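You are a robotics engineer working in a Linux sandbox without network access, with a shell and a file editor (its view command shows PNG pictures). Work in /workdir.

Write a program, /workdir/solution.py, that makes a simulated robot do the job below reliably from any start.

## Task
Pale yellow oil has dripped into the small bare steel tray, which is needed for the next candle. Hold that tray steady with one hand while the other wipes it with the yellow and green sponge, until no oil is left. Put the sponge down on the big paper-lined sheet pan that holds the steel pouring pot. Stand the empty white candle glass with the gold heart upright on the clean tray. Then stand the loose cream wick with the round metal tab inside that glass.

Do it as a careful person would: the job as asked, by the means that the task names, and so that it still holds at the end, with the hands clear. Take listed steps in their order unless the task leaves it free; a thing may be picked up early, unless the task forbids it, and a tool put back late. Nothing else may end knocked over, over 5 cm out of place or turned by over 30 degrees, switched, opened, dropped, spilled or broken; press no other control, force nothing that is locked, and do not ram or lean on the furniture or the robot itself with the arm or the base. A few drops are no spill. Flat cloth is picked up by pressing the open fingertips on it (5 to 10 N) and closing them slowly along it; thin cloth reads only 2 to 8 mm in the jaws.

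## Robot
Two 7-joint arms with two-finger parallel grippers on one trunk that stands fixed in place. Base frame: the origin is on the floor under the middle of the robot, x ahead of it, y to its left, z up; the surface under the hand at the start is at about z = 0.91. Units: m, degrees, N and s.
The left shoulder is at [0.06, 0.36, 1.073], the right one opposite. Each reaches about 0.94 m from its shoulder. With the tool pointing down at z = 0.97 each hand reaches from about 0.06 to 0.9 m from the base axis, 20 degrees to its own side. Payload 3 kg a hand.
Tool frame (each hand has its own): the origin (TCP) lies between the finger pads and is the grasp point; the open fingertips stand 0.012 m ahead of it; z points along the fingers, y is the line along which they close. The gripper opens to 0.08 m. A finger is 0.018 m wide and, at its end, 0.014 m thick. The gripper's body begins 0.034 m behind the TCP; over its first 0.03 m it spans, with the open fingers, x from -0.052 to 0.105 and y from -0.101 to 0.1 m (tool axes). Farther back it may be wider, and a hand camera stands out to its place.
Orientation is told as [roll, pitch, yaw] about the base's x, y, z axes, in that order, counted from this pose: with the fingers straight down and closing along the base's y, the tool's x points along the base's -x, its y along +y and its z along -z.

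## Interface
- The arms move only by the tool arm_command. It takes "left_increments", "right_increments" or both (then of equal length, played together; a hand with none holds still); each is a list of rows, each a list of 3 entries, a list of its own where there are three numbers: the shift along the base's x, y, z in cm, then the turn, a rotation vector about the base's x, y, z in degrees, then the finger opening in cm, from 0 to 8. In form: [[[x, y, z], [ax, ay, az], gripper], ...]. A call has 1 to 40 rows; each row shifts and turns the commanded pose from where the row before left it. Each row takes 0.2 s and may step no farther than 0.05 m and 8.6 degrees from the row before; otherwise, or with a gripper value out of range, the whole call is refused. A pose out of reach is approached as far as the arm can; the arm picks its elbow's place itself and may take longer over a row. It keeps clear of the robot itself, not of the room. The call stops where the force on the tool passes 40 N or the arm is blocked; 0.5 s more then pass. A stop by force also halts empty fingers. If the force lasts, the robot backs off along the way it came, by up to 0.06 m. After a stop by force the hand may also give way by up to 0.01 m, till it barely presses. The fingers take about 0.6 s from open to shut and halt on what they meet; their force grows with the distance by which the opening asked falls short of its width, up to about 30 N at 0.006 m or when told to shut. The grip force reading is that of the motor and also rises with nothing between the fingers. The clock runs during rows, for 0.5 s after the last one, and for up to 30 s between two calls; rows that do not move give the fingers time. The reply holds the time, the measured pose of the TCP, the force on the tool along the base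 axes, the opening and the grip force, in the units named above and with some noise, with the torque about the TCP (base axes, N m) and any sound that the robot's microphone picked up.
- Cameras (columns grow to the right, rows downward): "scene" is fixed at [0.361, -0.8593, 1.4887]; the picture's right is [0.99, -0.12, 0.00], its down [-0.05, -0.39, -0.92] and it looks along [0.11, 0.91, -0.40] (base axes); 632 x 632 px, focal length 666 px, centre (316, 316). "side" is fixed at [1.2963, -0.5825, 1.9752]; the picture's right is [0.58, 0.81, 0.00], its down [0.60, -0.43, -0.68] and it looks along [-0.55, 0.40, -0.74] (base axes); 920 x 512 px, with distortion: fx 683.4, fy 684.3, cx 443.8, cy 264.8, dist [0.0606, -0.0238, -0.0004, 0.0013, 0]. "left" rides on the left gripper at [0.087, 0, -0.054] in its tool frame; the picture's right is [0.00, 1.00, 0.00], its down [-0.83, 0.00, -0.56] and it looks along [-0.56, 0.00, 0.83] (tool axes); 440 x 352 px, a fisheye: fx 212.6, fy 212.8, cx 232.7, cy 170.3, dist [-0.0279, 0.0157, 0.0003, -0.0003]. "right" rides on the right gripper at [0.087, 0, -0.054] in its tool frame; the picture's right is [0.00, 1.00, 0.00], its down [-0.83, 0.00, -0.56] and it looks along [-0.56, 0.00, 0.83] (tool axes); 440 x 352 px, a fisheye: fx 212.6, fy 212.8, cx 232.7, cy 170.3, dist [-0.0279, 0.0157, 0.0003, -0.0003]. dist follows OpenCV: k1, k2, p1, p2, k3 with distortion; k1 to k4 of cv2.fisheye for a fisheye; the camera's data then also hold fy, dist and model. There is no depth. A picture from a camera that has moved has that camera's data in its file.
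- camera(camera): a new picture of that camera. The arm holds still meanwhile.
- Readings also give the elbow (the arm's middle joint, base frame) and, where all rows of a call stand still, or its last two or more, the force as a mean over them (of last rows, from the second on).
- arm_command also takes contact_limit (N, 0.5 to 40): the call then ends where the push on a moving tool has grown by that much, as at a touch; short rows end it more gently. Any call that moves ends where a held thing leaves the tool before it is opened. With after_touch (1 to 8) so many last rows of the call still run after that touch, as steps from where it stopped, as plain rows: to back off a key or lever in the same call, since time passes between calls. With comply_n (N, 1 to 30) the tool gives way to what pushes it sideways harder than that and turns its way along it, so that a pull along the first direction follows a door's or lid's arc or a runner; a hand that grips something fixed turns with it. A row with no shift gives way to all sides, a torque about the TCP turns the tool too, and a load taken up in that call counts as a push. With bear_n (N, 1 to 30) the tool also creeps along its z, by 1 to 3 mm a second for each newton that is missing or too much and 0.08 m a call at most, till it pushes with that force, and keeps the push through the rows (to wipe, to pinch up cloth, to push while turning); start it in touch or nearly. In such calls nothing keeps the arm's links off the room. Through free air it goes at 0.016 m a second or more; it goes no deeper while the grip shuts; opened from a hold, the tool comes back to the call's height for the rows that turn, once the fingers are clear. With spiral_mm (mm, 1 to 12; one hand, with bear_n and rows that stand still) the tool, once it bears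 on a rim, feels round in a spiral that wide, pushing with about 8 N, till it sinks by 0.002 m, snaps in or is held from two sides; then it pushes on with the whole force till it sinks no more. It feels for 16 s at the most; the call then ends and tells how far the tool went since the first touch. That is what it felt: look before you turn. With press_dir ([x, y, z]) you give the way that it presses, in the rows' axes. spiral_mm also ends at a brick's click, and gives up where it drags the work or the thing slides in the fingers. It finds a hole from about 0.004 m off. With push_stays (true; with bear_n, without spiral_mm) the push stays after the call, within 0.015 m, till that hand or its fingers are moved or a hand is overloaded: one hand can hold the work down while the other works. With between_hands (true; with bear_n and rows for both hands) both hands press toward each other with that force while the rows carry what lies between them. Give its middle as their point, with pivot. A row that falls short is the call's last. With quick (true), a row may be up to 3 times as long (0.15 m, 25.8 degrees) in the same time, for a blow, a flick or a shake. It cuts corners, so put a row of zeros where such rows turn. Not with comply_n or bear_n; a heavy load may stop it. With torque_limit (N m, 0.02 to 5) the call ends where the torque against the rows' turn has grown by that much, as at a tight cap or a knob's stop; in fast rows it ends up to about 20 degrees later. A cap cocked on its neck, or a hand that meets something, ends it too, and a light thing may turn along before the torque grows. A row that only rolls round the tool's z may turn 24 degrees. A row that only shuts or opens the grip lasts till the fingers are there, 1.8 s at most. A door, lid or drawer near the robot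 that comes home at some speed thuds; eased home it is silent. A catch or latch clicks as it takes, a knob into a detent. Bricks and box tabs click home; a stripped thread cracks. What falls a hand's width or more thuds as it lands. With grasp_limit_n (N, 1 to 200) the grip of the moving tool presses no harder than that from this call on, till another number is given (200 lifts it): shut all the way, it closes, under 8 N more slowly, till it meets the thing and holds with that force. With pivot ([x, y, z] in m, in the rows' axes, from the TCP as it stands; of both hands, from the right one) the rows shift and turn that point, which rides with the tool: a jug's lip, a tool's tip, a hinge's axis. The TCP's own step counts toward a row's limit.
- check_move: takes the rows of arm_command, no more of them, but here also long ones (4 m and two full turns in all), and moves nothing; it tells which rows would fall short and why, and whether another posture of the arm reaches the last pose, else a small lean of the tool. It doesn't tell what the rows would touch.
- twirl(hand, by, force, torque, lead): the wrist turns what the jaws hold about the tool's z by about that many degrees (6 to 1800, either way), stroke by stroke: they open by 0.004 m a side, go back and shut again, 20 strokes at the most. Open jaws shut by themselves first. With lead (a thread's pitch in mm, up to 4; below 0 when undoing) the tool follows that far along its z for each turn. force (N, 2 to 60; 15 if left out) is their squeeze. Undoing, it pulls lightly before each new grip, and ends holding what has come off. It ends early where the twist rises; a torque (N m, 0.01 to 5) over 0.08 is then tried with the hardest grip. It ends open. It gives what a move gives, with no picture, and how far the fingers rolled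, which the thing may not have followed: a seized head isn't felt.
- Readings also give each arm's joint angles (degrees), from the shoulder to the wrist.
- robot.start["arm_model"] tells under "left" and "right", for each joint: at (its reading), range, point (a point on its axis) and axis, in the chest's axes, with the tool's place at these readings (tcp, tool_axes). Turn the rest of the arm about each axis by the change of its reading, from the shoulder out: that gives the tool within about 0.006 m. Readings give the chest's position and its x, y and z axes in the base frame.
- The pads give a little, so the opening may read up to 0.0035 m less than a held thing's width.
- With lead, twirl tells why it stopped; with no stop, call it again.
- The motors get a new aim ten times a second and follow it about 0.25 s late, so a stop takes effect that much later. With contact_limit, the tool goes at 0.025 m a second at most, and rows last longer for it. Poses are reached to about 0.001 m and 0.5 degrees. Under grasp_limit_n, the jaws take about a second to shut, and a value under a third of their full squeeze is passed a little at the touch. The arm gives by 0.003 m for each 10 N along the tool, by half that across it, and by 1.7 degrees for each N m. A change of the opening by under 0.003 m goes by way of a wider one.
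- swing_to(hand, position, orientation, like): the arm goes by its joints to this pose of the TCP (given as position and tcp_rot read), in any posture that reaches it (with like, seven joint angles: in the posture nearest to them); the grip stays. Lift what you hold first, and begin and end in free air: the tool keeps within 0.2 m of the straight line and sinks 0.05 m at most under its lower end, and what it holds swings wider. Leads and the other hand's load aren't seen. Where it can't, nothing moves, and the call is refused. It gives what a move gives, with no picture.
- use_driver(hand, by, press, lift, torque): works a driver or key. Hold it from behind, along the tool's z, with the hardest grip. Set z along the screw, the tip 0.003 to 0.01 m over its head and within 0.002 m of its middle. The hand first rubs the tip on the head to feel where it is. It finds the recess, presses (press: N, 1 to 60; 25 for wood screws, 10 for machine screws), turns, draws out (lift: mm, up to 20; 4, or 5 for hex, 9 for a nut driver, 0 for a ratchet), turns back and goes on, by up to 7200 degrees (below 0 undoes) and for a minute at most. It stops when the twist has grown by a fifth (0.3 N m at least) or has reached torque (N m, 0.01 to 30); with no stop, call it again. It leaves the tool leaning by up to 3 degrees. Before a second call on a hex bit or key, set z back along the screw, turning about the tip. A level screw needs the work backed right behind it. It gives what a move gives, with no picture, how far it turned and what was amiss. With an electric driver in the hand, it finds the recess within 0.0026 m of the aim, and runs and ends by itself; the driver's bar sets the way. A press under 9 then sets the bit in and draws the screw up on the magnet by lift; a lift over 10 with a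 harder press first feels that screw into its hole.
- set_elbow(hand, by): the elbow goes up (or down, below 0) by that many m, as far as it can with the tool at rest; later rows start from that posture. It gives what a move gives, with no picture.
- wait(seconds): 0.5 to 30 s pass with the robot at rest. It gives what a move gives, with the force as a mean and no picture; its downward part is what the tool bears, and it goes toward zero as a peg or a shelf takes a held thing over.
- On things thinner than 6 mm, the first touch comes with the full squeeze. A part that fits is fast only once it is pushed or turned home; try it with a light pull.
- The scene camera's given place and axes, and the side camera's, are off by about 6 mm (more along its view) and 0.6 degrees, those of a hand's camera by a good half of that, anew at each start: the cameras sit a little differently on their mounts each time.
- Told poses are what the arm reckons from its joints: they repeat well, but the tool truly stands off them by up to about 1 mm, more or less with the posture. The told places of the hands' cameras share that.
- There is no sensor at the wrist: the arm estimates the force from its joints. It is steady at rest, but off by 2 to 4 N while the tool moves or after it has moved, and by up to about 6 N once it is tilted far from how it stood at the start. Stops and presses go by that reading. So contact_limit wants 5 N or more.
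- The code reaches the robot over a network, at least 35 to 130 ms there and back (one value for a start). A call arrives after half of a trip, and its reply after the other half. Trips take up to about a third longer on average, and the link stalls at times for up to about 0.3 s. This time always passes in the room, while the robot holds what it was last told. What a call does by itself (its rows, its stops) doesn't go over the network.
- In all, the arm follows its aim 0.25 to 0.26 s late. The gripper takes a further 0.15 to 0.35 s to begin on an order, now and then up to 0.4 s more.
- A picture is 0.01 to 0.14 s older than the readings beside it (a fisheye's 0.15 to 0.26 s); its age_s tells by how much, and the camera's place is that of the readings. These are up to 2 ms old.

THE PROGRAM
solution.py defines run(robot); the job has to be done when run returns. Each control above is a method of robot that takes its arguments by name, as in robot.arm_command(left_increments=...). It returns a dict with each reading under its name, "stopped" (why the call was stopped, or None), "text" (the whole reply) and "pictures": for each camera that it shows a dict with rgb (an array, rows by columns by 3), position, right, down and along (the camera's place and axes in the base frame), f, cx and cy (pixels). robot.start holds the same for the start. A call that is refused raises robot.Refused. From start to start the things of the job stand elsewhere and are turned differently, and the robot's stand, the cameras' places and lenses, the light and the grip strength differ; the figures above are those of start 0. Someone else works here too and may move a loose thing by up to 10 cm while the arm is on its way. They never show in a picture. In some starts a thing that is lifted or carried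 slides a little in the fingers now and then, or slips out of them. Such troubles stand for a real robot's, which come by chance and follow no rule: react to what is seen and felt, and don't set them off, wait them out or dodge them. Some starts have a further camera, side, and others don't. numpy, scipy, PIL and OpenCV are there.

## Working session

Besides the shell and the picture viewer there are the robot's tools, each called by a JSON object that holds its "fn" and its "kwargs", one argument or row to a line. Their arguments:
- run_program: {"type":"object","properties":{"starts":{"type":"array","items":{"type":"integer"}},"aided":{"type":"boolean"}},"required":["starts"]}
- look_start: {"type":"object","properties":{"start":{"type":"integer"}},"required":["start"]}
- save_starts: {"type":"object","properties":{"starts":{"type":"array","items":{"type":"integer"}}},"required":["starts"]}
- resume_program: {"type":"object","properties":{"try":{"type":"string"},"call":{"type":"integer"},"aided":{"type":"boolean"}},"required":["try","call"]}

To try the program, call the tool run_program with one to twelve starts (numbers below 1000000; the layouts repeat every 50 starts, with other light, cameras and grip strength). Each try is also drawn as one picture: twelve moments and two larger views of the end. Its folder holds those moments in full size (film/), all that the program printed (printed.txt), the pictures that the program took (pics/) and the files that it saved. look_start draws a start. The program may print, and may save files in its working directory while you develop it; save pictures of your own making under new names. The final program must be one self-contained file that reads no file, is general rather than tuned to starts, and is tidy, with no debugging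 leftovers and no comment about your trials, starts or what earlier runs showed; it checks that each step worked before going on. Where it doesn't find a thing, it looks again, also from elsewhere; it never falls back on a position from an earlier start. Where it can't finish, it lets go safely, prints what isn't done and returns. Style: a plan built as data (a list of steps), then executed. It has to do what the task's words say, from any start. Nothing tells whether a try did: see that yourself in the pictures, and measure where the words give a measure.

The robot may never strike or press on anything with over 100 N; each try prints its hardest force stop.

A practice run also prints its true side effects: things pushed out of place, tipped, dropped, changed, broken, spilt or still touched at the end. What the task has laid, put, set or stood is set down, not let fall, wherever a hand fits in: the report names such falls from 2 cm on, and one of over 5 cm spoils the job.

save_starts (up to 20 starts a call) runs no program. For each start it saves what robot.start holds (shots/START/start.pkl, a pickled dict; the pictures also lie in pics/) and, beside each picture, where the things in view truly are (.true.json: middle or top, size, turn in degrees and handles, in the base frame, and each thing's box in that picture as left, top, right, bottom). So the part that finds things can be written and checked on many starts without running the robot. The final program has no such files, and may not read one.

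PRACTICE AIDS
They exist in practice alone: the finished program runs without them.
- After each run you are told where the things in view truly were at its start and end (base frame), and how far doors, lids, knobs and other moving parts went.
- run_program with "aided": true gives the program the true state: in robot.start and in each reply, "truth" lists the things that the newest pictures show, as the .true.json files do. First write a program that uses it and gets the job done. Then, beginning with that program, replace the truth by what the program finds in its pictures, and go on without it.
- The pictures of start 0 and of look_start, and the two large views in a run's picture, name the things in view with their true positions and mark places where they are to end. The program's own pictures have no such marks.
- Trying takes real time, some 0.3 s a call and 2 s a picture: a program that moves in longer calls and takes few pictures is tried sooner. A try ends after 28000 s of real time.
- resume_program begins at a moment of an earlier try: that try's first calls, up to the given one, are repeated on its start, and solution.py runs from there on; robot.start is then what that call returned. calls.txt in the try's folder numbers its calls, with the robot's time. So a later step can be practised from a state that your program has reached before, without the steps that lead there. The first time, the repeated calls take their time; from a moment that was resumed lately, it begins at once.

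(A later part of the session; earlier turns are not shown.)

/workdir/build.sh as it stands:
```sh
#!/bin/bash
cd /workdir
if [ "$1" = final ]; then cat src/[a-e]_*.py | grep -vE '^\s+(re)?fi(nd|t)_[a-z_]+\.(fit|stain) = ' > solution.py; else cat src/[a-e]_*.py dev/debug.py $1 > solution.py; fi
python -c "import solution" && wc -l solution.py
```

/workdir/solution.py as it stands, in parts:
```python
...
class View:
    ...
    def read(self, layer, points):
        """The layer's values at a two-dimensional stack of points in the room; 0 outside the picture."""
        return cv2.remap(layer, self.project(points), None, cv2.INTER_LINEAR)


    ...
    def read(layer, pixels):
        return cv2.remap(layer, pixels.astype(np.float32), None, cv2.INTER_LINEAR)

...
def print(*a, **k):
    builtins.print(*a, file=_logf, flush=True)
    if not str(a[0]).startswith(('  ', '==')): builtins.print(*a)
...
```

```bash
cd /workdir; cat runs/074_start402/log.txt | cut -c1-200 | head -30
```

```text
    123.5 l n14 [0.4344, -0.1389, 1.0708] [-95.0, -50.0, 0.0] e1.4 F [-0.5, -0.7, 0.6] w 0.002 10.3 q [82, 4, -34, 123, 73, 37, -101]   
    123.5 r n10 [0.3802, -0.4998, 1.2201] [45.0, 0.0, 0.0] e0.3 F [-1.2, -0.2, -0.9] w 0.0795 0.0 q [-15, -37, -6, 131, -3, 85, -64]   
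    128.9 l n24 [0.4334, -0.1387, 0.9746] [-95.0, -50.0, 0.0] e0.5 F [-1.0, -1.2, 3.0] w 0.0018 10.0 q [82, 15, -34, 124, 90, 40, -117] ['contact_limit']  
    135.1 l n11 [0.4334, -0.1393, 1.1246] [-95.0, -50.0, 0.0] e0.6 F [0.6, -2.2, 0.6] w 0.0398 0.1 q [82, 0, -33, 122, 63, 38, -92]   
T sp[0.65, -0.191, 0.929] y0.945 t tr[0.42, 0.08, 0.915] y-90.0 t0 gl[0.421, 0.079, 0.957] y-67.0 t0 wi[0.427, -0.187, 0.921] y-8.0 t86 gl[0.718, 0.043, 0.956] y-91.0 t0
== take_wick_out_of_glass t=135.1 sp[0.65, -0.191, 0.929] y0.945 t tr[0.42, 0.08, 0.915] y-90.0 t0 gl[0.421, 0.079, 0.957] y-67.0 t0 wi[0.427, -0.187, 0.921] y-8.0 t86 gl[0.718, 0.043, 0.956] y-91.0 t
    138.0 l n10 [0.4038, 0.0369, 1.1249] [-38.0, 0.0, 0.0] e0.7 F [1.6, -1.4, -1.7] w 0.0398 0.0 q [61, -15, -16, 127, -4, 68, 9]   
    139.6 l n3 [0.4601, 0.1072, 1.1245] [-38.0, 0.0, -0.0] e1.0 F [0.3, -1.5, -0.4] w 0.0398 0.1 q [56, -16, -21, 126, -6, 68, 0]   
  > find_glass [0, 1] [0.4224, 0.0784] fit [0.81, -0.46] 
  > find_wick_in_glass [0, 1] None fit [0.2, 0.14] 
== take_wick t=139.6 sp[0.65, -0.191, 0.929] y0.945 t tr[0.42, 0.08, 0.915] y-90.0 t0 gl[0.421, 0.079, 0.957] y-67.0 t0 wi[0.427, -0.187, 0.921] y-8.0 t86 gl[0.718, 0.043, 0.956] y-91.0 t0
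    146.1 r n10 [0.4139, -0.1383, 1.1498] [10.0, 5.0, -0.0] e0.3 F [-0.1, -0.5, -1.2] w 0.0395 0.0 q [-13, -29, 37, 128, 18, 80, 5]   
    146.1 l n11 [0.379, 0.4998, 1.2203] [-45.0, -0.0, 0.0] e1.1 F [0.2, -3.0, -1.5] w 0.0398 0.0 q [38, -54, -38, 129, -30, 97, -34]   
  > find_lying_wick [2] tab[0.4037, -0.259, 0.9215] z[0.16, 0.99, -0.05] x[0.97, -0.17, -0.16] mid[0.4197, -0.1852, 0.917] fit [0.67, 0.59, 0.51, 0.49, 0.48, 0.41] 
    149.4 r n8 [0.4143, -0.2336, 1.0368] [68.0, -3.0, 0.0] e1.6 F [-1.4, 0.7, -0.2] w 0.0245 0.0 q [0, -30, 18, 153, 14, 55, -60]   
    149.4 l n1 [0.3808, 0.4996, 1.2203] [-45.0, -0.0, 0.0] e0.9 F [-0.3, -1.3, -2.3] w 0.0398 0.1 q [38, -54, -38, 129, -30, 97, -35]   
  > find_lying_wick [3] tab[0.4024, -0.2597, 0.9215] z[0.18, 0.98, -0.05] x[0.97, -0.18, -0.16] mid[0.4195, -0.1862, 0.917] fit [0.72, 0.72, 0.63, 0.63, 0.63, 0.48] 
    151.1 r n3 [0.4116, -0.2327, 0.9616] [68.0, -3.0, -0.0] e1.4 F [0.1, 0.7, -0.2] w 0.0245 0.0 q [-1, -22, 22, 159, 16, 41, -60]   
    153.9 r n11 [0.4129, -0.2327, 0.923] [68.0, -4.0, 0.0] e5.0 F [-0.6, -0.4, 1.2] w 0.0245 0.2 q [-1, -16, 23, 161, 16, 32, -60] ['contact_limit'] stopped in row 11 (right hand): touch, as far along
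    154.8 r n1 [0.4137, -0.2337, 0.9241] [68.0, -3.0, -0.0] e1.0 F [-0.2, 0.5, -0.6] w 0.0245 0.0 q [-2, -16, 23, 160, 15, 33, -59]   
    159.5 r shut in 4.7 s [0.4136, -0.2337, 0.9241] w 0.0018 8.5
    160.9 r n4 [0.4129, -0.2332, 0.9768] [68.0, -3.0, 0.0] e0.8 F [-1.1, -0.7, -0.7] w 0.0018 7.7 q [0, -24, 21, 158, 16, 44, -60]   
== hand_wick_over t=160.9 sp[0.65, -0.191, 0.929] y0.945 t tr[0.42, 0.08, 0.915] y-90.0 t0 gl[0.421, 0.079, 0.957] y-67.0 t0 wi[0.419, -0.185, 0.969] y-10.0 t91 gl[0.718, 0.043, 0.956] y-91.0 t0
    164.1 r n8 [0.4795, -0.1201, 1.0597] [63.0, -45.0, -0.0] e0.6 F [-2.9, 1.3, -2.5] w 0.0018 8.2 q [23, -19, 5, 150, 70, 26, -93]   
    164.1 l n12 [0.4992, 0.046, 1.2103] [-104.0, -52.0, 12.0] e0.6 F [-1.8, -1.2, -1.9] w 0.0398 0.0 q [104, -50, -64, 131, -6, 36, -59]   
    165.5 l n3 [0.5499, 0.0028, 1.1571] [-104.0, -52.0, 13.0] e0.3 F [-1.3, -1.8, -0.7] w 0.0398 0.0 q [120, -47, -80, 125, -5, 29, -64]   
    167.1 l n3 [0.4507, 0.0097, 1.1451] [-104.0, -52.0, 12.0] e0.7 F [-1.5, -2.2, -1.2] w 0.0398 0.1 q [106, -48, -67, 142, -7, 23, -57]   
  > refit_wick [4, 5] z[0.152, 0.776, 0.612] fit [0.39, 0.42, -2.13, -0.92, -0.08, -0.25, 0.26]  T[([0.487, -0.079, 1.085], 51)]
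    169.7 l n7 [0.4999, -0.0327, 1.1204] [-104.0, -52.0, 12.0] e0.8 F [-2.3, -0.8, -1.0] w 0.0398 0.0 q [122, -45, -80, 133, -6, 19, -61]   
    173.1 l shut in 3.4 s [0.4997, -0.0332, 1.1194] w 0.0013 6.9
```

View /workdir/runs/074_start402/film.png

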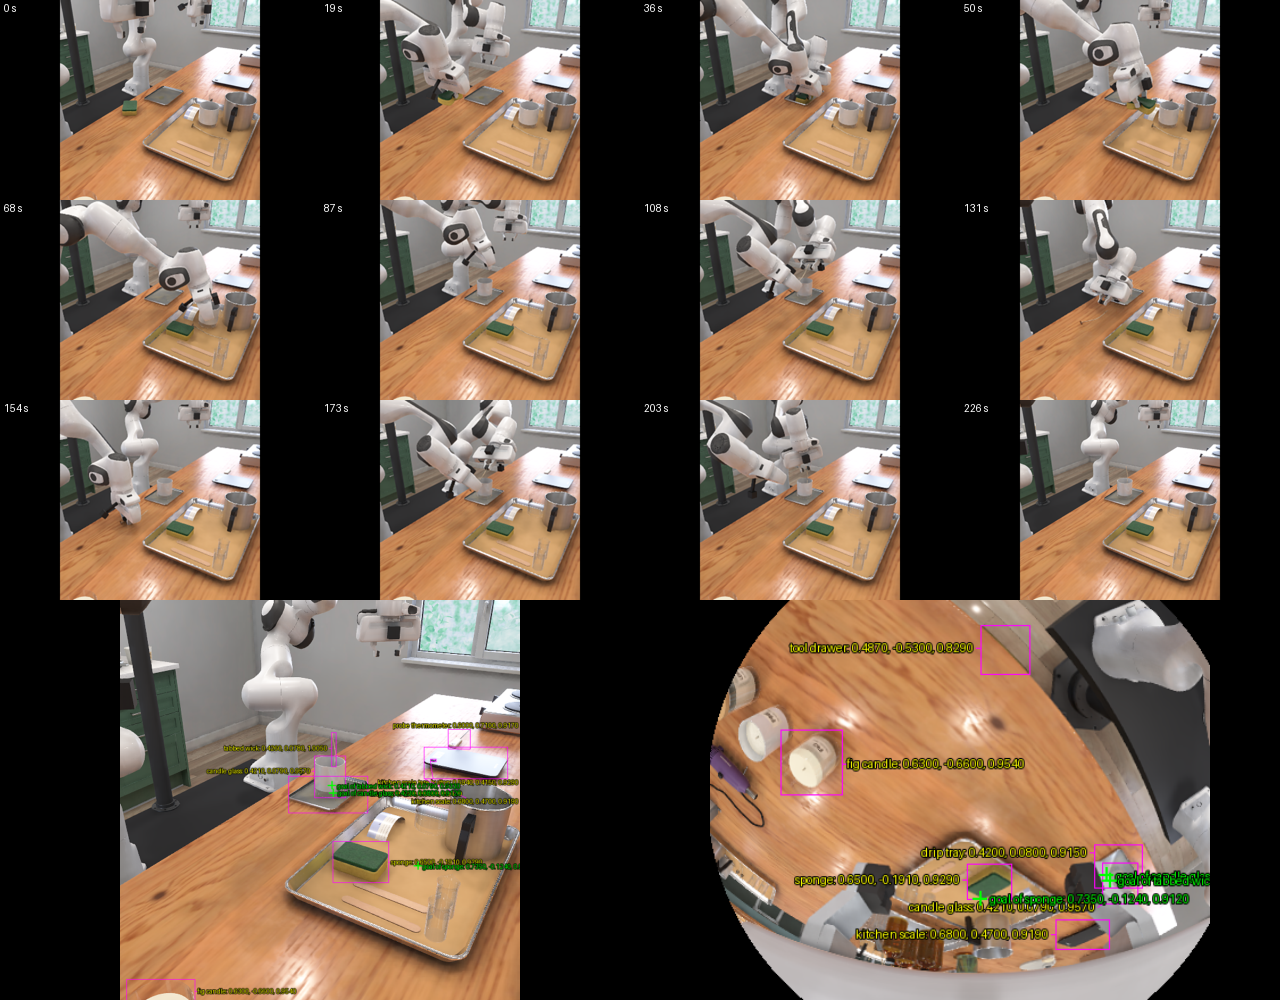

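```bash
cd /workdir; ./build.sh final; awk 'length>120{print FILENAME": "FNR": "length}' solution.py; grep -nE "\.fit\b|\.stain|open\(|pickle|truth|import " solution.py; python - <<'E'
import ast,re,collections
s=open('solution.py').read(); t=ast.parse(s)
names=[]
for n in t.body:
    if isinstance(n,(ast.FunctionDef,ast.ClassDef)):
        names.append(n.name)
        if isinstance(n,ast.ClassDef): names+=[m.name for m in n.body if isinstance(m,ast.FunctionDef) and not m.name.startswith('__')]
    elif isinstance(n,ast.Assign):
        for x in n.targets: names+=[y.id for y in ast.walk(x) if isinstance(y,ast.Name)]
    elif isinstance(n,(ast.Import,ast.ImportFrom)): names+=[a.asname or a.name for a in n.names]
print('unused:',[n for n in names if len(re.findall(r'\b'+n+r'\b',s))<2])
for f in ast.walk(t):
    if isinstance(f,ast.FunctionDef):
        st={y.id for y in ast.walk(f) if isinstance(y,ast.Name) and isinstance(y.ctx,ast.Store)}|{a.arg for a in f.args.args}
        ld={y.id for y in ast.walk(f) if isinstance(y,ast.Name) and isinstance(y.ctx,ast.Load)}
        u=st-ld-{'_','self'}
        if u: print(f.name,u)
E
sed -n 1,330p solution.py
```

```text
1479 solution.py
6:import math
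7:from collections import namedtuple
9:import cv2
10:import numpy as np
11:from scipy.spatial.transform import Rotation
unused: ['run']
"""Wipe the oil out of the steel tray, then stand the candle glass on it and the wick in the glass.

Lengths are in metres and angles in degrees. Things are found by laying their known shapes over the
pictures of the hand cameras. The job is the list PLAN at the end of this file.
"""
import math
from collections import namedtuple

import cv2
import numpy as np
from scipy.spatial.transform import Rotation

# ---------------------------------------------------------------- sizes

TABLE_Z = 0.910
FLOOR_Z = 0.913                             # the paper in the pan, and the floor of the tray
WORK_AREA = (0.20, 1.04, -0.50, 0.46)       # where things are looked for: x from, to, y from, to
TRAY_HALF = np.array([0.100, 0.070])
TRAY_FLOOR_HALF = np.array([0.088, 0.059])
PAN_HALF = np.array([0.2275, 0.165])
PAPER_HALF = np.array([0.198, 0.138])
SPONGE_HALF = np.array([0.045, 0.030])
SPONGE_HEIGHT = 0.032
GLASS_RADIUS, GLASS_HEIGHT, GLASS_FOOT = 0.040, 0.087, 0.014
WICK_LENGTH, TAB_RADIUS = 0.149, 0.0095
WICK_BOW = np.polyfit([0, 0.026, 0.046, 0.066, 0.086, 0.106, 0.126, 0.149],
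                      [0, 0.0052, 0.0099, 0.014, 0.0159, 0.0145, 0.0105, 0.0044], 5)

HANDS = ('left', 'right')
SIDE = {'left': 1, 'right': -1}
OTHER = {'left': 'right', 'right': 'left'}
SHOULDER = {hand: np.array([0.06, 0.36 * SIDE[hand], 1.073]) for hand in HANDS}
UPPER_ARM, FOREARM = 0.327, 0.393
UP = np.array([0.0, 0.0, 1.0])
FINGERS_DOWN = np.diag([-1.0, 1.0, -1.0])


# ---------------------------------------------------------------- geometry

def heading(yaw):
    """The level unit vector(s) at this yaw."""
    yaw = np.radians(yaw)
    return np.stack([np.cos(yaw), np.sin(yaw), 0 * yaw], -1)


def bearing(vector):
    return math.degrees(math.atan2(vector[1], vector[0]))


def wrap(angle, period=360):
    return (angle + period / 2) % period - period / 2


def length(vector):
    return float(np.linalg.norm(vector))


def unit(vectors):
    return vectors / (np.linalg.norm(vectors, axis=-1, keepdims=True) + 1e-12)


def turned(rotation_vector):
    return Rotation.from_rotvec(rotation_vector, degrees=True).as_matrix()


def at_height(point, z):
    return np.array([point[0], point[1], z])


def placed(flat, points):
    """Points (u, v, z) of a thing that lies at flat = (x, y, yaw); flat may be a stack of such."""
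    flat, points = np.asarray(flat, float)[..., None, :], np.asarray(points, float)
    cos, sin = np.cos(np.radians(flat[..., 2])), np.sin(np.radians(flat[..., 2]))
    u, v, z = points.T
    return np.stack([flat[..., 0] + cos * u - sin * v, flat[..., 1] + sin * u + cos * v, z + 0 * cos], -1)


def outline(half, z, step=0.008):
    """Points along the sides of a rectangle."""
    us, vs = (np.linspace(-h, h, int(2 * h / step) + 2)[1:-1] for h in half)
    return np.array([[u, s * half[1], z] for u in us for s in (-1, 1)]
                    + [[s * half[0], v, z] for v in vs for s in (-1, 1)])


def filled(half, z, step=0.012):
    """Points all over a rectangle."""
    us, vs = (np.linspace(-h, h, int(2 * h / step) + 2) for h in half)
    return np.array([[u, v, z] for u in us for v in vs])


def grid(area, step):
    """The (x, y) of a raster over the area, with x along the rows."""
    return np.stack(np.meshgrid(np.arange(area[0], area[1], step), np.arange(area[2], area[3], step),
                                indexing='ij'), -1)


def raised(points, z):
    return np.concatenate([points[..., :2], np.full(points.shape[:-1] + (1,), z)], -1)


def around(point, reach):
    return (point[0] - reach, point[0] + reach, point[1] - reach, point[1] + reach)


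def maximise(score, start, spread, rounds=7, count=120):
    """Cross-entropy search. score rates a stack of candidates; returns the best one and its score."""
    random = np.random.default_rng(0)
    best, spread = np.array(start, float), np.array(spread, float)
    for _ in range(rounds):
        candidates = best + spread * random.standard_normal((count, len(best)))
        candidates[0] = best
        scores = score(candidates)
        order = np.argsort(-scores)
        best = candidates[order[0]]
        spread = 0.75 * candidates[order[:max(8, count // 20)]].std(0) + 0.25 * spread
    return best, float(scores[order[0]])


class Pose:
    """A pose of a tool. The yaw isn't wrapped, so it also tells which way round the wrist is wound."""

    def __init__(self, position, yaw=0.0, pitch=0.0, roll=0.0):
        self.position = np.array(position, float)
        self.angles = np.array([yaw, pitch, roll], float)
        self.axes = Rotation.from_euler('xyz', [roll, pitch, yaw], degrees=True).as_matrix() @ FINGERS_DOWN

    @classmethod
    def from_axes(cls, position, axes, near_yaw):
        roll, pitch, yaw = Rotation.from_matrix(axes @ FINGERS_DOWN).as_euler('xyz', degrees=True)
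        return cls(position, near_yaw + wrap(yaw - near_yaw), pitch, roll)

    def at(self, position):
        return Pose(position, *self.angles)

    def shifted(self, shift):
        return self.at(self.position + shift)

    def at_height(self, z):
        return self.at(at_height(self.position, z))

    def backed(self, distance):
        return self.shifted(-distance * self.axes[:, 2])


Frame = namedtuple('Frame', 'position axes')


def relative(frame, base):
    """The frame as seen from the base."""
    return Frame((frame.position - base.position) @ base.axes, base.axes.T @ frame.axes)


def carried(frame, base):
    """Where a frame that rides on the base is in the room."""
    return Frame(base.position + base.axes @ frame.position, base.axes @ frame.axes)


def wick_shape(along):
    """Points of the wick in its own frame: the origin is the tab, z stands on the tab, the wick bows toward x."""
    along = np.asarray(along, float)
    return np.stack([np.polyval(WICK_BOW, along), 0 * along, along], -1)


def wick_point(wick, along):
    return wick.position + wick.axes @ wick_shape(along)


def wick_direction(wick, along):
    """The direction, toward the tip, of the nearly straight half of the wick that holds this point."""
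    start, end = (0.01, 0.066) if along < WICK_LENGTH / 2 else (0.086, WICK_LENGTH)
    return unit(wick_point(wick, end) - wick_point(wick, start))


def lean_of(wick):
    return math.degrees(math.acos(min(wick.axes[2, 2], 1)))


def lying_wicks(flats, bow):
    """The frames of wicks that rest on the tab's edge, the bow and the tip, bowed to the left (1) or the right (-1).

    flats holds the (x, y, yaw) of their middles.
    """
    along = unit(heading(flats[:, 2]) - 0.052 * UP)
    across = bow * heading(flats[:, 2] + 90)
    tabs = raised(flats[:, :2] - WICK_LENGTH / 2 * along[:, :2], FLOOR_Z + TAB_RADIUS - 0.001)
    return Frame(tabs, np.stack([across, np.cross(along, across), along], -1) @ turned(-9 * bow * UP))


def standing_wicks(glass, places):
    """The frames of wicks that stand in the glass. places holds the tab's (x, y) from its middle, and the yaw."""
    return Frame(raised(glass + places[:, :2], FLOOR_Z + GLASS_FOOT + 0.001), turned(places[:, 2:3] * UP))


def leaning_wicks(glass, places):
    """The same for wicks that lean on the rim toward that yaw. A fourth figure is the wick's turn about itself."""
    tabs, outward = raised(glass + places[:, :2], FLOOR_Z + GLASS_FOOT + 0.004), heading(places[:, 2])
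    along = unit(at_height(glass, FLOOR_Z + GLASS_HEIGHT) + (GLASS_RADIUS - 0.004) * outward - tabs)
    across = unit(np.cross(along, outward))
    straight = np.stack([np.cross(across, along), across, along], -1)
    return Frame(tabs, straight @ turned(places[:, 3:] * UP) @ turned([0, -10.4, 0]))      # the bow meets the rim


# ---------------------------------------------------------------- the robot's shape and reach

GRIPPER_BALLS = np.array(
    [[0, y, z, r] for y in np.linspace(-0.078, 0.078, 7) for z, r in ((-0.058, 0.025), (-0.08, 0.03))]
    + [[-0.038, 0, -0.053, 0.02], [-0.038, 0, -0.072, 0.02], [0.094, 0, -0.064, 0.02], [0.06, 0, -0.085, 0.012],
       [0, 0.05, -0.125, 0.035], [0, -0.05, -0.125, 0.035]]
    + [[0, 0, z, 0.05] for z in (-0.125, -0.17, -0.215, -0.26)])
FOREARM_SHARES = (0, 0.15, 0.3, 0.5)


def finger_balls(opening):
    return np.array([[0, s * (opening / 2 + out), z, r] for s in (-1, 1)
                     for out, z, r in ((0.007, 0.003, 0.010), (0.012, -0.009, 0.011), (0.017, -0.022, 0.013))])


def balls_on(pose, balls):
    return np.c_[pose.position + balls[:, :3] @ pose.axes.T, balls[:, 3]]


def wrist_and_elbow(hand, pose):
    shoulder, along = SHOULDER[hand], pose.axes[:, 2]
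    flange, elbow = pose.position - 0.207 * along, shoulder + UPPER_ARM * UP
    for _ in range(3):
        wrist = flange + 0.088 * unit(elbow - flange - along * ((elbow - flange) @ along))
        span, line = min(length(wrist - shoulder), UPPER_ARM + FOREARM), unit(wrist - shoulder)
        ahead = (UPPER_ARM ** 2 - FOREARM ** 2 + span ** 2) / (2 * span)
        elbow = shoulder + ahead * line + math.sqrt(max(UPPER_ARM ** 2 - ahead ** 2, 0)) * unit(UP - line * line[2])
    return wrist, elbow


def spare_reach(hand, pose):
    """How much farther the arm could stretch; below 0 the pose is out of reach."""
    return UPPER_ARM + FOREARM - 0.006 - length(wrist_and_elbow(hand, pose)[0] - SHOULDER[hand])


def within_reach(hand, pose):
    """The pose, drawn toward the shoulder as far as the arm needs."""
    lack = max(0.01 - spare_reach(hand, pose), 0)
    return pose.shifted(1.1 * lack * heading(bearing(SHOULDER[hand] - pose.position)))


def arm_balls(hand, pose, opening):
    """Balls (x, y, z, radius) that fill the fingers, the hand and the forearm."""
    local = np.vstack([GRIPPER_BALLS, finger_balls(opening)])
    wrist, elbow = wrist_and_elbow(hand, pose)
    forearm = [[*(wrist + t * (elbow - wrist)), 0.075] for t in FOREARM_SHARES]
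    return np.vstack([balls_on(pose, local), forearm])


def gap_between(balls, others):
    apart = np.linalg.norm(balls[:, None, :3] - others[None, :, :3], axis=-1)
    return float((apart - balls[:, None, 3] - others[None, :, 3]).min())


def gap_to_posts(balls, posts):
    """The least gap between the balls and upright cylinders (x, y, radius, top)."""
    gaps = [np.hypot(np.maximum(np.hypot(balls[:, 0] - x, balls[:, 1] - y) - radius, 0),
                     np.maximum(balls[:, 2] - top, 0)) - balls[:, 3] for x, y, radius, top in posts]
    return float(np.min(gaps)) if gaps else 1.0


def easy_yaw(hand, point):
    """The yaw in the middle of the wrist's range at this place."""
    return bearing(point - SHOULDER[hand]) - 45 * SIDE[hand]


def wrist_yaw(hand, point, yaw):
    """This yaw as the wrist can take it at that place, or None."""
    turn = wrap(yaw - easy_yaw(hand, point))
    return easy_yaw(hand, point) + turn if abs(turn) < 140 else None


# ---------------------------------------------------------------- pictures

WOOD = np.array([1.066, 0.745, 0.486])      # the table's red, green and blue, as shares of those of a light grey
BLUR = 0.002                                # a patch of colour looks so much larger on each side than it is


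def ramp(values, low, high):
    """-1 at low, +1 at high, a straight line in between."""
    return np.clip(2 * (values - low) / (high - low) - 1, -1, 1).astype(np.float32)


def white_of(picture):
    """How a light grey looks to a hand's camera, judged by the wood that fills most of its view from high up."""
    rows, columns = picture['rgb'].shape[:2]
    middle = picture['rgb'][int(0.15 * rows):int(0.65 * rows), int(0.15 * columns):int(0.85 * columns)]
    colours = cv2.blur(middle.astype(np.float32), (5, 5)).reshape(-1, 3) + 4
    by_redness = colours[np.argsort(colours[:, 0] / colours[:, 1])]
    return by_redness[int(0.6 * len(colours)):int(0.9 * len(colours))].mean(0) / WOOD


def doubled(across, down):
    """A vector in the picture with its angle doubled, so that opposite directions count as the same."""
    return np.stack([across ** 2 - down ** 2, 2 * across * down], -1)


def edge_directions(logs):
    """For each pixel the doubled direction across the edge there; its length nears 1 on a clear edge."""
    across, down = (cv2.Sobel(logs, -1, *order, scale=1 / 8) for order in ((1, 0), (0, 1)))
    strength = cv2.GaussianBlur((across ** 2 + down ** 2).sum(-1), (0, 0), 1.0)
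    return cv2.GaussianBlur(doubled(across, down).sum(2), (0, 0), 1.0) / (strength[..., None] + 0.0008)


class View:
    """A picture of a hand's fisheye camera, with its colours counted from a known white."""

    def __init__(self, picture, white, hidden=()):
        self.position = np.array(picture['position'], float)
        self.axes = np.array([picture['right'], picture['down'], picture['along']], float)
        self.focal = np.array([picture['f'], picture.get('fy', picture['f'])], np.float32)
        self.centre = np.array([picture['cx'], picture['cy']], np.float32)
        self.lens = np.array(picture['dist'][:4], np.float32)
        rgb = cv2.GaussianBlur(picture['rgb'].astype(np.float32), (0, 0), 0.6)
        self.logs = np.log((rgb + 4) / white).astype(np.float32)
        self.clear = self._clear_part(rgb, hidden)
        self.unburnt = self.clear * (rgb.max(-1) < 245)
        light = self.logs[..., 1]
        red = (self.logs[..., 0] - light) * (rgb.min(-1) < 235)
        yellow = (light - self.logs[..., 2]) * (rgb.min(-1) < 235)
        self.strand = np.dstack([self.logs[..., 2], red + yellow, self.clear])
        self.edges = edge_directions(self.logs) * self.clear[..., None]
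        self.oil = (yellow - red) * self.unburnt
        self.grey = np.minimum(ramp(np.maximum(red, yellow), 0.32, 0.14),
                               np.maximum(ramp(light, -1.5, -1.0), -0.3)) * self.clear
        self.green = np.minimum(ramp(red, -0.02, -0.26), ramp(yellow, 0.0, 0.2)) * self.clear
        reddish = np.maximum(ramp(red, 0.06, 0.16), ramp(rgb[..., 0], 240, 250))        # in bright light the red clips
        self.paper = np.minimum(ramp(red / np.maximum(yellow, 0.05), 0.80, 0.62),
```

```bash
cd /workdir; cp solution.py dev/final_candidate_075.py; rm -rf src_bak_075; cp -r src src_bak_075; md5sum solution.py
```

```text
5eda9085b576546e940518fa73eb0653  solution.py
```

{"fn": "run_program", "kwargs": {
  "starts": [36,37,38,39,40,41,42,43,44,45]
}}

```text
start 36: the program ran to its end; ended at 173 s after 115 calls; force stops 0; side effects: none; picture: runs/075_start36/film.png
truly, at the start (base frame, m): sponge middle [0.534, -0.237, 0.926]; drip tray middle [0.47, 0.08, 0.915], turned -90.0 degrees; front sheet pan top [0.785, -0.124, 0.912], turned -91.0 degrees; candle glass middle [0.766, -0.059, 0.956], turned -91.0 degrees; drip tray top [0.473, 0.08, 0.912], turned -90.0 degrees; tabbed wick middle [0.799, -0.127, 0.918], turned -91.0 degrees; stirring stick middle [0.79, -0.294, 0.914], turned -3.0 degrees; stirring stick middle [0.788, -0.243, 0.914], turned -2.0 degrees
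truly, at the end (base frame, m): sponge middle [0.697, -0.194, 0.929]; drip tray middle [0.47, 0.08, 0.915], turned -90.0 degrees; front sheet pan top [0.785, -0.124, 0.912], turned -91.0 degrees; candle glass middle [0.472, 0.079, 0.957], turned -71.0 degrees; drip tray top [0.473, 0.08, 0.912], turned -90.0 degrees; tabbed wick middle [0.472, 0.078, 1.005], turned 62.0 degrees; kitchen scale tare button middle [0.644, 0.415, 0.929], slid to -0.0 (shut 0.0, open 0.002); thermometer key middle [0.65, 0.612, 0.924], slid to -0.0 (shut 0.0, open 0.002); tool drawer middle [0.537, -0.53, 0.829], slid to 0.0 (shut 0.0, open 0.3); probe thermometer middle [0.65, 0.71, 0.917], turned -90.0 degrees; fig candle middle [0.68, -0.66, 0.954], turned -90.0 degrees
truly, parts that move: kitchen scale tare button slides from 0 (shut) to 2 (open) mm: -0 at the start, -0 to -0 on the way, -0 at the end; label drawer slides from 0 (shut) to 300 (open) mm: 0 at the start, 0 to 0 on the way, 0 at the end; tool drawer slides from 0 (shut) to 300 (open) mm: 0 at the start, 0 to 0 on the way, 0 at the end; thermometer key slides from 0 (shut) to 2 (open) mm: -0 at the start, -0 to -0 on the way, -0 at the end
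Done.

start 37: the program ran to its end; ended at 165 s after 108 calls; force stops 0; side effects: none; picture: runs/075_start37/film.png
truly, at the start (base frame, m): sponge middle [0.472, -0.15, 0.926]; drip tray middle [0.401, 0.182, 0.915], turned 97.0 degrees; front sheet pan top [0.735, -0.024, 0.912], turned -91.0 degrees; candle glass middle [0.716, 0.041, 0.956], turned -91.0 degrees; drip tray top [0.398, 0.182, 0.912], turned 97.0 degrees; tabbed wick middle [0.749, -0.027, 0.918], turned -91.0 degrees; curled label strip middle [0.632, 0.081, 0.927], turned -91.0 degrees; candle glass middle [0.718, 0.143, 0.956], turned -91.0 degrees; kitchen scale tare button middle [0.594, 0.515, 0.929], slid to -0.0 (shut 0.0, open 0.002)
truly, at the end (base frame, m): sponge middle [0.646, -0.094, 0.929]; drip tray middle [0.401, 0.182, 0.915], turned 97.0 degrees; front sheet pan top [0.735, -0.024, 0.912], turned -91.0 degrees; candle glass middle [0.403, 0.192, 0.957], turned -60.0 degrees; drip tray top [0.398, 0.182, 0.912], turned 97.0 degrees; tabbed wick middle [0.405, 0.198, 1.005], turned 65.0 degrees; kitchen scale tare button middle [0.594, 0.515, 0.929], slid to -0.0 (shut 0.0, open 0.002); fig candle middle [0.63, -0.56, 0.954], turned -90.0 degrees; tool drawer middle [0.487, -0.43, 0.829], slid to 0.0 (shut 0.0, open 0.3); pine candle middle [0.65, -0.68, 0.954], turned -90.0 degrees; thermometer key middle [0.6, 0.712, 0.924], slid to -0.0 (shut 0.0, open 0.002); kitchen scale middle [0.68, 0.57, 0.919], turned -90.0 degrees; probe thermometer middle [0.6, 0.81, 0.917], turned -90.0 degrees; wooden lid middle [0.63, -0.8, 1.0], turned -90.0 degrees
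truly, parts that move: kitchen scale tare button slides from 0 (shut) to 2 (open) mm: -0 at the start, -0 to -0 on the way, -0 at the end; label drawer slides from 0 (shut) to 300 (open) mm: 0 at the start, 0 to 0 on the way, 0 at the end; tool drawer slides from 0 (shut) to 300 (open) mm: 0 at the start, 0 to 0 on the way, 0 at the end; thermometer key slides from 0 (shut) to 2 (open) mm: -0 at the start, -0 to -0 on the way, -0 at the end
Done.

start 38: the program ran to its end; ended at 164 s after 109 calls; force stops 0; side effects: none; picture: runs/075_start38/film.png
truly, at the start (base frame, m): sponge middle [0.349, -0.045, 0.926]; drip tray middle [0.42, 0.13, 0.915], turned -90.0 degrees; front sheet pan top [0.735, -0.074, 0.912], turned -91.0 degrees; candle glass middle [0.716, -0.009, 0.956], turned -91.0 degrees; drip tray top [0.423, 0.13, 0.912], turned -90.0 degrees; tabbed wick middle [0.749, -0.077, 0.918], turned -91.0 degrees; stirring stick middle [0.74, -0.244, 0.914], turned -3.0 degrees; stirring stick middle [0.738, -0.193, 0.914], turned -2.0 degrees; sheet pan middle [0.735, -0.074, 0.923], turned -91.0 degrees; beaker middle [0.834, -0.186, 0.947], turned 95.0 degrees; beaker middle [0.838, -0.243, 0.947], turned 95.0 degrees; parchment liner middle [0.743, -0.074, 0.914], its own corners [[0.59, 0.137, 0.913], [0.585, -0.281, 0.913], [0.889, -0.263, 0.932], [0.893, 0.111, 0.93]], 100% lying open; curled label strip middle [0.632, 0.031, 0.927], turned -91.0 degrees; candle glass middle [0.718, 0.093, 0.956], turned -91.0 degrees
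truly, at the end (base frame, m): sponge middle [0.636, -0.127, 0.929]; drip tray middle [0.42, 0.13, 0.915], turned -90.0 degrees; front sheet pan top [0.735, -0.074, 0.912], turned -91.0 degrees; candle glass middle [0.421, 0.13, 0.957], turned -68.0 degrees; drip tray top [0.423, 0.13, 0.912], turned -90.0 degrees; tabbed wick middle [0.423, 0.124, 1.005], turned 58.0 degrees; kitchen scale tare button middle [0.594, 0.465, 0.929], slid to -0.0 (shut 0.0, open 0.002); fig candle middle [0.63, -0.61, 0.954], turned -90.0 degrees; thermometer key middle [0.6, 0.662, 0.924], slid to -0.0 (shut 0.0, open 0.002); tool drawer middle [0.487, -0.48, 0.829], slid to 0.0 (shut 0.0, open 0.3); probe thermometer middle [0.6, 0.76, 0.917], turned -90.0 degrees; kitchen scale middle [0.68, 0.52, 0.919], turned -90.0 degrees; pine candle middle [0.65, -0.73, 0.954], turned -90.0 degrees
truly, parts that move: kitchen scale tare button slides from 0 (shut) to 2 (open) mm: -0 at the start, -0 to -0 on the way, -0 at the end; label drawer slides from 0 (shut) to 300 (open) mm: 0 at the start, 0 to 0 on the way, 0 at the end; thermometer key slides from 0 (shut) to 2 (open) mm: -0 at the start, -0 to -0 on the way, -0 at the end; tool drawer slides from 0 (shut) to 300 (open) mm: 0 at the start, 0 to 0 on the way, 0 at the end
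Done.

start 39: the program ran to its end; ended at 161 s after 105 calls; force stops 0; side effects: none; picture: runs/075_start39/film.png
truly, at the start (base frame, m): sponge middle [0.49, -0.197, 0.926]; drip tray middle [0.47, 0.08, 0.915], turned -90.0 degrees; front sheet pan top [0.785, -0.124, 0.912], turned -91.0 degrees; candle glass middle [0.766, -0.059, 0.956], turned -91.0 degrees; drip tray top [0.473, 0.08, 0.912], turned -90.0 degrees; tabbed wick middle [0.799, -0.127, 0.918], turned -91.0 degrees; stirring stick middle [0.79, -0.294, 0.914], turned -3.0 degrees; stirring stick middle [0.788, -0.243, 0.914], turned -2.0 degrees; kitchen scale tare button middle [0.644, 0.415, 0.929], slid to -0.0 (shut 0.0, open 0.002); curled label strip middle [0.682, -0.019, 0.927], turned -91.0 degrees; sheet pan middle [0.785, -0.124, 0.923], turned -91.0 degrees; parchment liner middle [0.793, -0.124, 0.914], its own corners [[0.64, 0.087, 0.913], [0.635, -0.331, 0.913], [0.939, -0.313, 0.932], [0.943, 0.061, 0.93]], 100% lying open; beaker middle [0.884, -0.236, 0.947], turned 95.0 degrees; beaker middle [0.888, -0.293, 0.947], turned 95.0 degrees; candle glass middle [0.768, 0.043, 0.956], turned -91.0 degrees
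truly, at the end (base frame, m): sponge middle [0.696, -0.193, 0.929]; drip tray middle [0.47, 0.08, 0.915], turned -90.0 degrees; front sheet pan top [0.785, -0.124, 0.912], turned -91.0 degrees; candle glass middle [0.469, 0.075, 0.957], turned -71.0 degrees; drip tray top [0.473, 0.08, 0.912], turned -90.0 degrees; tabbed wick middle [0.468, 0.076, 1.005], turned 53.0 degrees; kitchen scale tare button middle [0.644, 0.415, 0.929], slid to -0.0 (shut 0.0, open 0.002); thermometer key middle [0.65, 0.612, 0.924], slid to -0.0 (shut 0.0, open 0.002); tool drawer middle [0.537, -0.53, 0.829], slid to 0.0 (shut 0.0, open 0.3); probe thermometer middle [0.65, 0.71, 0.917], turned -90.0 degrees; fig candle middle [0.68, -0.66, 0.954], turned -90.0 degrees
truly, parts that move: kitchen scale tare button slides from 0 (shut) to 2 (open) mm: -0 at the start, -0 to -0 on the way, -0 at the end; label drawer slides from 0 (shut) to 300 (open) mm: 0 at the start, 0 to 0 on the way, 0 at the end; tool drawer slides from 0 (shut) to 300 (open) mm: 0 at the start, 0 to 0 on the way, 0 at the end; thermometer key slides from 0 (shut) to 2 (open) mm: -0 at the start, -0 to -0 on the way, -0 at the end
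Done.

start 40: the program ran to its end; ended at 158 s after 105 calls; force stops 0; side effects: none; picture: runs/075_start40/film.png
truly, at the start (base frame, m): sponge middle [0.54, -0.099, 0.926]; drip tray middle [0.474, 0.167, 0.915], turned -72.0 degrees; front sheet pan top [0.785, -0.024, 0.912], turned -91.0 degrees; candle glass middle [0.766, 0.041, 0.956], turned -91.0 degrees; drip tray top [0.477, 0.168, 0.912], turned -72.0 degrees; tabbed wick middle [0.799, -0.027, 0.918], turned -91.0 degrees; curled label strip middle [0.682, 0.081, 0.927], turned -91.0 degrees; candle glass middle [0.768, 0.143, 0.956], turned -91.0 degrees; stirring stick middle [0.788, -0.143, 0.914], turned -2.0 degrees; stirring stick middle [0.79, -0.194, 0.914], turned -3.0 degrees; sheet pan middle [0.785, -0.024, 0.923], turned -91.0 degrees; parchment liner middle [0.793, -0.024, 0.914], its own corners [[0.64, 0.187, 0.913], [0.635, -0.231, 0.913], [0.939, -0.213, 0.932], [0.943, 0.161, 0.93]], 100% lying open
truly, at the end (base frame, m): sponge middle [0.699, -0.098, 0.929]; drip tray middle [0.474, 0.167, 0.915], turned -72.0 degrees; front sheet pan top [0.785, -0.024, 0.912], turned -91.0 degrees; candle glass middle [0.47, 0.171, 0.957], turned -69.0 degrees; drip tray top [0.477, 0.168, 0.912], turned -72.0 degrees; tabbed wick middle [0.465, 0.171, 1.005], turned 73.0 degrees; kitchen scale tare button middle [0.644, 0.515, 0.929], slid to -0.0 (shut 0.0, open 0.002); fig candle middle [0.68, -0.56, 0.954], turned -90.0 degrees; tool drawer middle [0.537, -0.43, 0.829], slid to 0.0 (shut 0.0, open 0.3)
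truly, parts that move: label drawer slides from 0 (shut) to 300 (open) mm: 0 at the start, 0 to 0 on the way, 0 at the end; tool drawer slides from 0 (shut) to 300 (open) mm: 0 at the start, 0 to 0 on the way, 0 at the end; kitchen scale tare button slides from 0 (shut) to 2 (open) mm: -0 at the start, -0 to -0 on the way, -0 at the end; thermometer key slides from 0 (shut) to 2 (open) mm: -0 at the start, -0 to -0 on the way, -0 at the end
Done.

start 41: the program ran to its end; ended at 168 s after 109 calls; force stops 0; side effects: none; picture: runs/075_start41/film.png
truly, at the start (base frame, m): sponge middle [0.448, -0.058, 0.926]; drip tray middle [0.478, 0.142, 0.915], turned 74.0 degrees; front sheet pan top [0.785, -0.074, 0.912], turned -91.0 degrees; candle glass middle [0.766, -0.009, 0.956], turned -91.0 degrees; drip tray top [0.475, 0.143, 0.912], turned 74.0 degrees; tabbed wick middle [0.799, -0.077, 0.918], turned -91.0 degrees; kitchen scale tare button middle [0.644, 0.465, 0.929], slid to -0.0 (shut 0.0, open 0.002); candle glass middle [0.768, 0.093, 0.956], turned -91.0 degrees; curled label strip middle [0.682, 0.031, 0.927], turned -91.0 degrees; kitchen scale middle [0.73, 0.52, 0.919], turned -90.0 degrees; stirring stick middle [0.79, -0.244, 0.914], turned -3.0 degrees; stirring stick middle [0.788, -0.193, 0.914], turned -2.0 degrees; pouring pot middle [0.869, 0.03, 0.972], turned 89.0 degrees; beaker middle [0.888, -0.243, 0.947], turned 95.0 degrees
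truly, at the end (base frame, m): sponge middle [0.703, -0.146, 0.929]; drip tray middle [0.478, 0.142, 0.915], turned 74.0 degrees; front sheet pan top [0.785, -0.074, 0.912], turned -91.0 degrees; candle glass middle [0.482, 0.144, 0.957], turned -75.0 degrees; drip tray top [0.475, 0.143, 0.912], turned 74.0 degrees; tabbed wick middle [0.482, 0.145, 1.005], turned 56.0 degrees; kitchen scale tare button middle [0.644, 0.465, 0.929], slid to -0.0 (shut 0.0, open 0.002); fig candle middle [0.68, -0.61, 0.954], turned -90.0 degrees; tool drawer middle [0.537, -0.48, 0.829], slid to 0.0 (shut 0.0, open 0.3); thermometer key middle [0.65, 0.662, 0.924], slid to -0.0 (shut 0.0, open 0.002)
truly, parts that move: kitchen scale tare button slides from 0 (shut) to 2 (open) mm: -0 at the start, -0 to -0 on the way, -0 at the end; label drawer slides from 0 (shut) to 300 (open) mm: 0 at the start, 0 to 0 on the way, 0 at the end; tool drawer slides from 0 (shut) to 300 (open) mm: 0 at the start, 0 to 0 on the way, 0 at the end; thermometer key slides from 0 (shut) to 2 (open) mm: -0 at the start, -0 to -0 on the way, -0 at the end
Done.

start 42: the program ran to its end; ended at 166 s after 107 calls; force stops 0; side effects: none; picture: runs/075_start42/film.png
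truly, at the start (base frame, m): sponge middle [0.575, -0.194, 0.926]; drip tray middle [0.52, 0.08, 0.915], turned -90.0 degrees; front sheet pan top [0.835, -0.124, 0.912], turned -91.0 degrees; candle glass middle [0.816, -0.059, 0.956], turned -91.0 degrees; drip tray top [0.523, 0.08, 0.912], turned -90.0 degrees; tabbed wick middle [0.849, -0.127, 0.918], turned -91.0 degrees; curled label strip middle [0.732, -0.019, 0.927], turned -91.0 degrees; candle glass middle [0.818, 0.043, 0.956], turned -91.0 degrees; kitchen scale tare button middle [0.694, 0.415, 0.929], slid to -0.0 (shut 0.0, open 0.002)
truly, at the end (base frame, m): sponge middle [0.749, -0.194, 0.929]; drip tray middle [0.52, 0.08, 0.915], turned -90.0 degrees; front sheet pan top [0.835, -0.124, 0.912], turned -91.0 degrees; candle glass middle [0.522, 0.083, 0.957], turned -76.0 degrees; drip tray top [0.523, 0.08, 0.912], turned -90.0 degrees; tabbed wick middle [0.523, 0.09, 1.005], turned 48.0 degrees; kitchen scale tare button middle [0.694, 0.415, 0.929], slid to -0.0 (shut 0.0, open 0.002); tool drawer middle [0.587, -0.53, 0.829], slid to 0.0 (shut 0.0, open 0.3)
truly, parts that move: kitchen scale tare button slides from 0 (shut) to 2 (open) mm: -0 at the start, -0 to -0 on the way, -0 at the end; label drawer slides from 0 (shut) to 300 (open) mm: 0 at the start, 0 to 0 on the way, 0 at the end; tool drawer slides from 0 (shut) to 300 (open) mm: 0 at the start, 0 to 0 on the way, 0 at the end; thermometer key slides from 0 (shut) to 2 (open) mm: -0 at the start, -0 to -0 on the way, -0 at the end
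Done.

start 43: the program ran to its end; ended at 168 s after 111 calls; force stops 0; side effects: none; picture: runs/075_start43/film.png
truly, at the start (base frame, m): sponge middle [0.479, -0.169, 0.926]; drip tray middle [0.42, 0.13, 0.915], turned -90.0 degrees; front sheet pan top [0.735, -0.074, 0.912], turned -91.0 degrees; candle glass middle [0.716, -0.009, 0.956], turned -91.0 degrees; drip tray top [0.423, 0.13, 0.912], turned -90.0 degrees; tabbed wick middle [0.749, -0.077, 0.918], turned -91.0 degrees; stirring stick middle [0.74, -0.244, 0.914], turned -3.0 degrees; stirring stick middle [0.738, -0.193, 0.914], turned -2.0 degrees; beaker middle [0.834, -0.186, 0.947], turned 95.0 degrees; sheet pan middle [0.735, -0.074, 0.923], turned -91.0 degrees; beaker middle [0.838, -0.243, 0.947], turned 95.0 degrees; parchment liner middle [0.743, -0.074, 0.914], its own corners [[0.59, 0.137, 0.913], [0.585, -0.281, 0.913], [0.889, -0.263, 0.932], [0.893, 0.111, 0.93]], 100% lying open; curled label strip middle [0.632, 0.031, 0.927], turned -91.0 degrees; candle glass middle [0.718, 0.093, 0.956], turned -91.0 degrees; pouring pot middle [0.819, 0.03, 0.972], turned 89.0 degrees
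truly, at the end (base frame, m): sponge middle [0.647, -0.143, 0.929]; drip tray middle [0.421, 0.129, 0.915], turned -90.0 degrees; front sheet pan top [0.735, -0.074, 0.912], turned -91.0 degrees; candle glass middle [0.416, 0.131, 0.957], turned -79.0 degrees; drip tray top [0.424, 0.129, 0.912], turned -90.0 degrees; tabbed wick middle [0.416, 0.129, 1.005], turned 52.0 degrees; kitchen scale tare button middle [0.594, 0.465, 0.929], slid to -0.0 (shut 0.0, open 0.002); fig candle middle [0.63, -0.61, 0.954], turned -90.0 degrees; thermometer key middle [0.6, 0.662, 0.924], slid to -0.0 (shut 0.0, open 0.002); tool drawer middle [0.487, -0.48, 0.829], slid to 0.0 (shut 0.0, open 0.3); probe thermometer middle [0.6, 0.76, 0.917], turned -90.0 degrees; kitchen scale middle [0.68, 0.52, 0.919], turned -90.0 degrees; pine candle middle [0.65, -0.73, 0.954], turned -90.0 degrees
truly, parts that move: label drawer slides from 0 (shut) to 300 (open) mm: 0 at the start, 0 to 0 on the way, 0 at the end; kitchen scale tare button slides from 0 (shut) to 2 (open) mm: -0 at the start, -0 to -0 on the way, -0 at the end; tool drawer slides from 0 (shut) to 300 (open) mm: 0 at the start, 0 to 0 on the way, 0 at the end; thermometer key slides from 0 (shut) to 2 (open) mm: -0 at the start, -0 to -0 on the way, -0 at the end
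Done.

start 44: the program ran to its end; ended at 164 s after 111 calls; force stops 0; side effects: none; picture: runs/075_start44/film.png
truly, at the start (base frame, m): sponge middle [0.418, -0.139, 0.926]; drip tray middle [0.47, 0.13, 0.915], turned -90.0 degrees; front sheet pan top [0.785, -0.074, 0.912], turned -91.0 degrees; candle glass middle [0.766, -0.009, 0.956], turned -91.0 degrees; drip tray top [0.473, 0.13, 0.912], turned -90.0 degrees; tabbed wick middle [0.799, -0.077, 0.918], turned -91.0 degrees; stirring stick middle [0.79, -0.244, 0.914], turned -3.0 degrees; stirring stick middle [0.788, -0.193, 0.914], turned -2.0 degrees; curled label strip middle [0.682, 0.031, 0.927], turned -91.0 degrees; beaker middle [0.888, -0.243, 0.947], turned 95.0 degrees
truly, at the end (base frame, m): sponge middle [0.695, -0.14, 0.929]; drip tray middle [0.47, 0.13, 0.915], turned -90.0 degrees; front sheet pan top [0.785, -0.074, 0.912], turned -91.0 degrees; candle glass middle [0.468, 0.132, 0.957], turned -73.0 degrees; drip tray top [0.473, 0.13, 0.912], turned -90.0 degrees; tabbed wick middle [0.468, 0.136, 1.005], turned 59.0 degrees; kitchen scale tare button middle [0.644, 0.465, 0.929], slid to -0.0 (shut 0.0, open 0.002); fig candle middle [0.68, -0.61, 0.954], turned -90.0 degrees; tool drawer middle [0.537, -0.48, 0.829], slid to 0.0 (shut 0.0, open 0.3); probe thermometer middle [0.65, 0.76, 0.917], turned -90.0 degrees
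truly, parts that move: kitchen scale tare button slides from 0 (shut) to 2 (open) mm: -0 at the start, -0 to -0 on the way, -0 at the end; label drawer slides from 0 (shut) to 300 (open) mm: 0 at the start, 0 to 0 on the way, 0 at the end; tool drawer slides from 0 (shut) to 300 (open) mm: 0 at the start, 0 to 0 on the way, 0 at the end; thermometer key slides from 0 (shut) to 2 (open) mm: -0 at the start, -0 to -0 on the way, -0 at the end
Done.

start 45: the program ran to its end; ended at 164 s after 108 calls; force stops 0; side effects: none; picture: runs/075_start45/film.png
truly, at the start (base frame, m): sponge middle [0.518, -0.185, 0.926]; drip tray middle [0.47, 0.13, 0.915], turned -90.0 degrees; front sheet pan top [0.785, -0.074, 0.912], turned -91.0 degrees; candle glass middle [0.766, -0.009, 0.956], turned -91.0 degrees; drip tray top [0.473, 0.13, 0.912], turned -90.0 degrees; tabbed wick middle [0.799, -0.077, 0.918], turned -91.0 degrees; curled label strip middle [0.682, 0.031, 0.927], turned -91.0 degrees; kitchen scale tare button middle [0.644, 0.465, 0.929], slid to -0.0 (shut 0.0, open 0.002); candle glass middle [0.768, 0.093, 0.956], turned -91.0 degrees
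truly, at the end (base frame, m): sponge middle [0.685, -0.153, 0.929]; drip tray middle [0.47, 0.13, 0.915], turned -90.0 degrees; front sheet pan top [0.785, -0.074, 0.912], turned -91.0 degrees; candle glass middle [0.471, 0.124, 0.957], turned -79.0 degrees; drip tray top [0.473, 0.13, 0.912], turned -90.0 degrees; tabbed wick middle [0.476, 0.127, 1.005], turned 53.0 degrees; kitchen scale tare button middle [0.644, 0.465, 0.929], slid to -0.0 (shut 0.0, open 0.002); fig candle middle [0.68, -0.61, 0.954], turned -90.0 degrees; tool drawer middle [0.537, -0.48, 0.829], slid to 0.0 (shut 0.0, open 0.3); thermometer key middle [0.65, 0.662, 0.924], slid to -0.0 (shut 0.0, open 0.002)
truly, parts that move: kitchen scale tare button slides from 0 (shut) to 2 (open) mm: -0 at the start, -0 to -0 on the way, -0 at the end; label drawer slides from 0 (shut) to 300 (open) mm: 0 at the start, 0 to 0 on the way, 0 at the end; tool drawer slides from 0 (shut) to 300 (open) mm: 0 at the start, 0 to 0 on the way, 0 at the end; thermometer key slides from 0 (shut) to 2 (open) mm: -0 at the start, -0 to -0 on the way, -0 at the end
Done.
```

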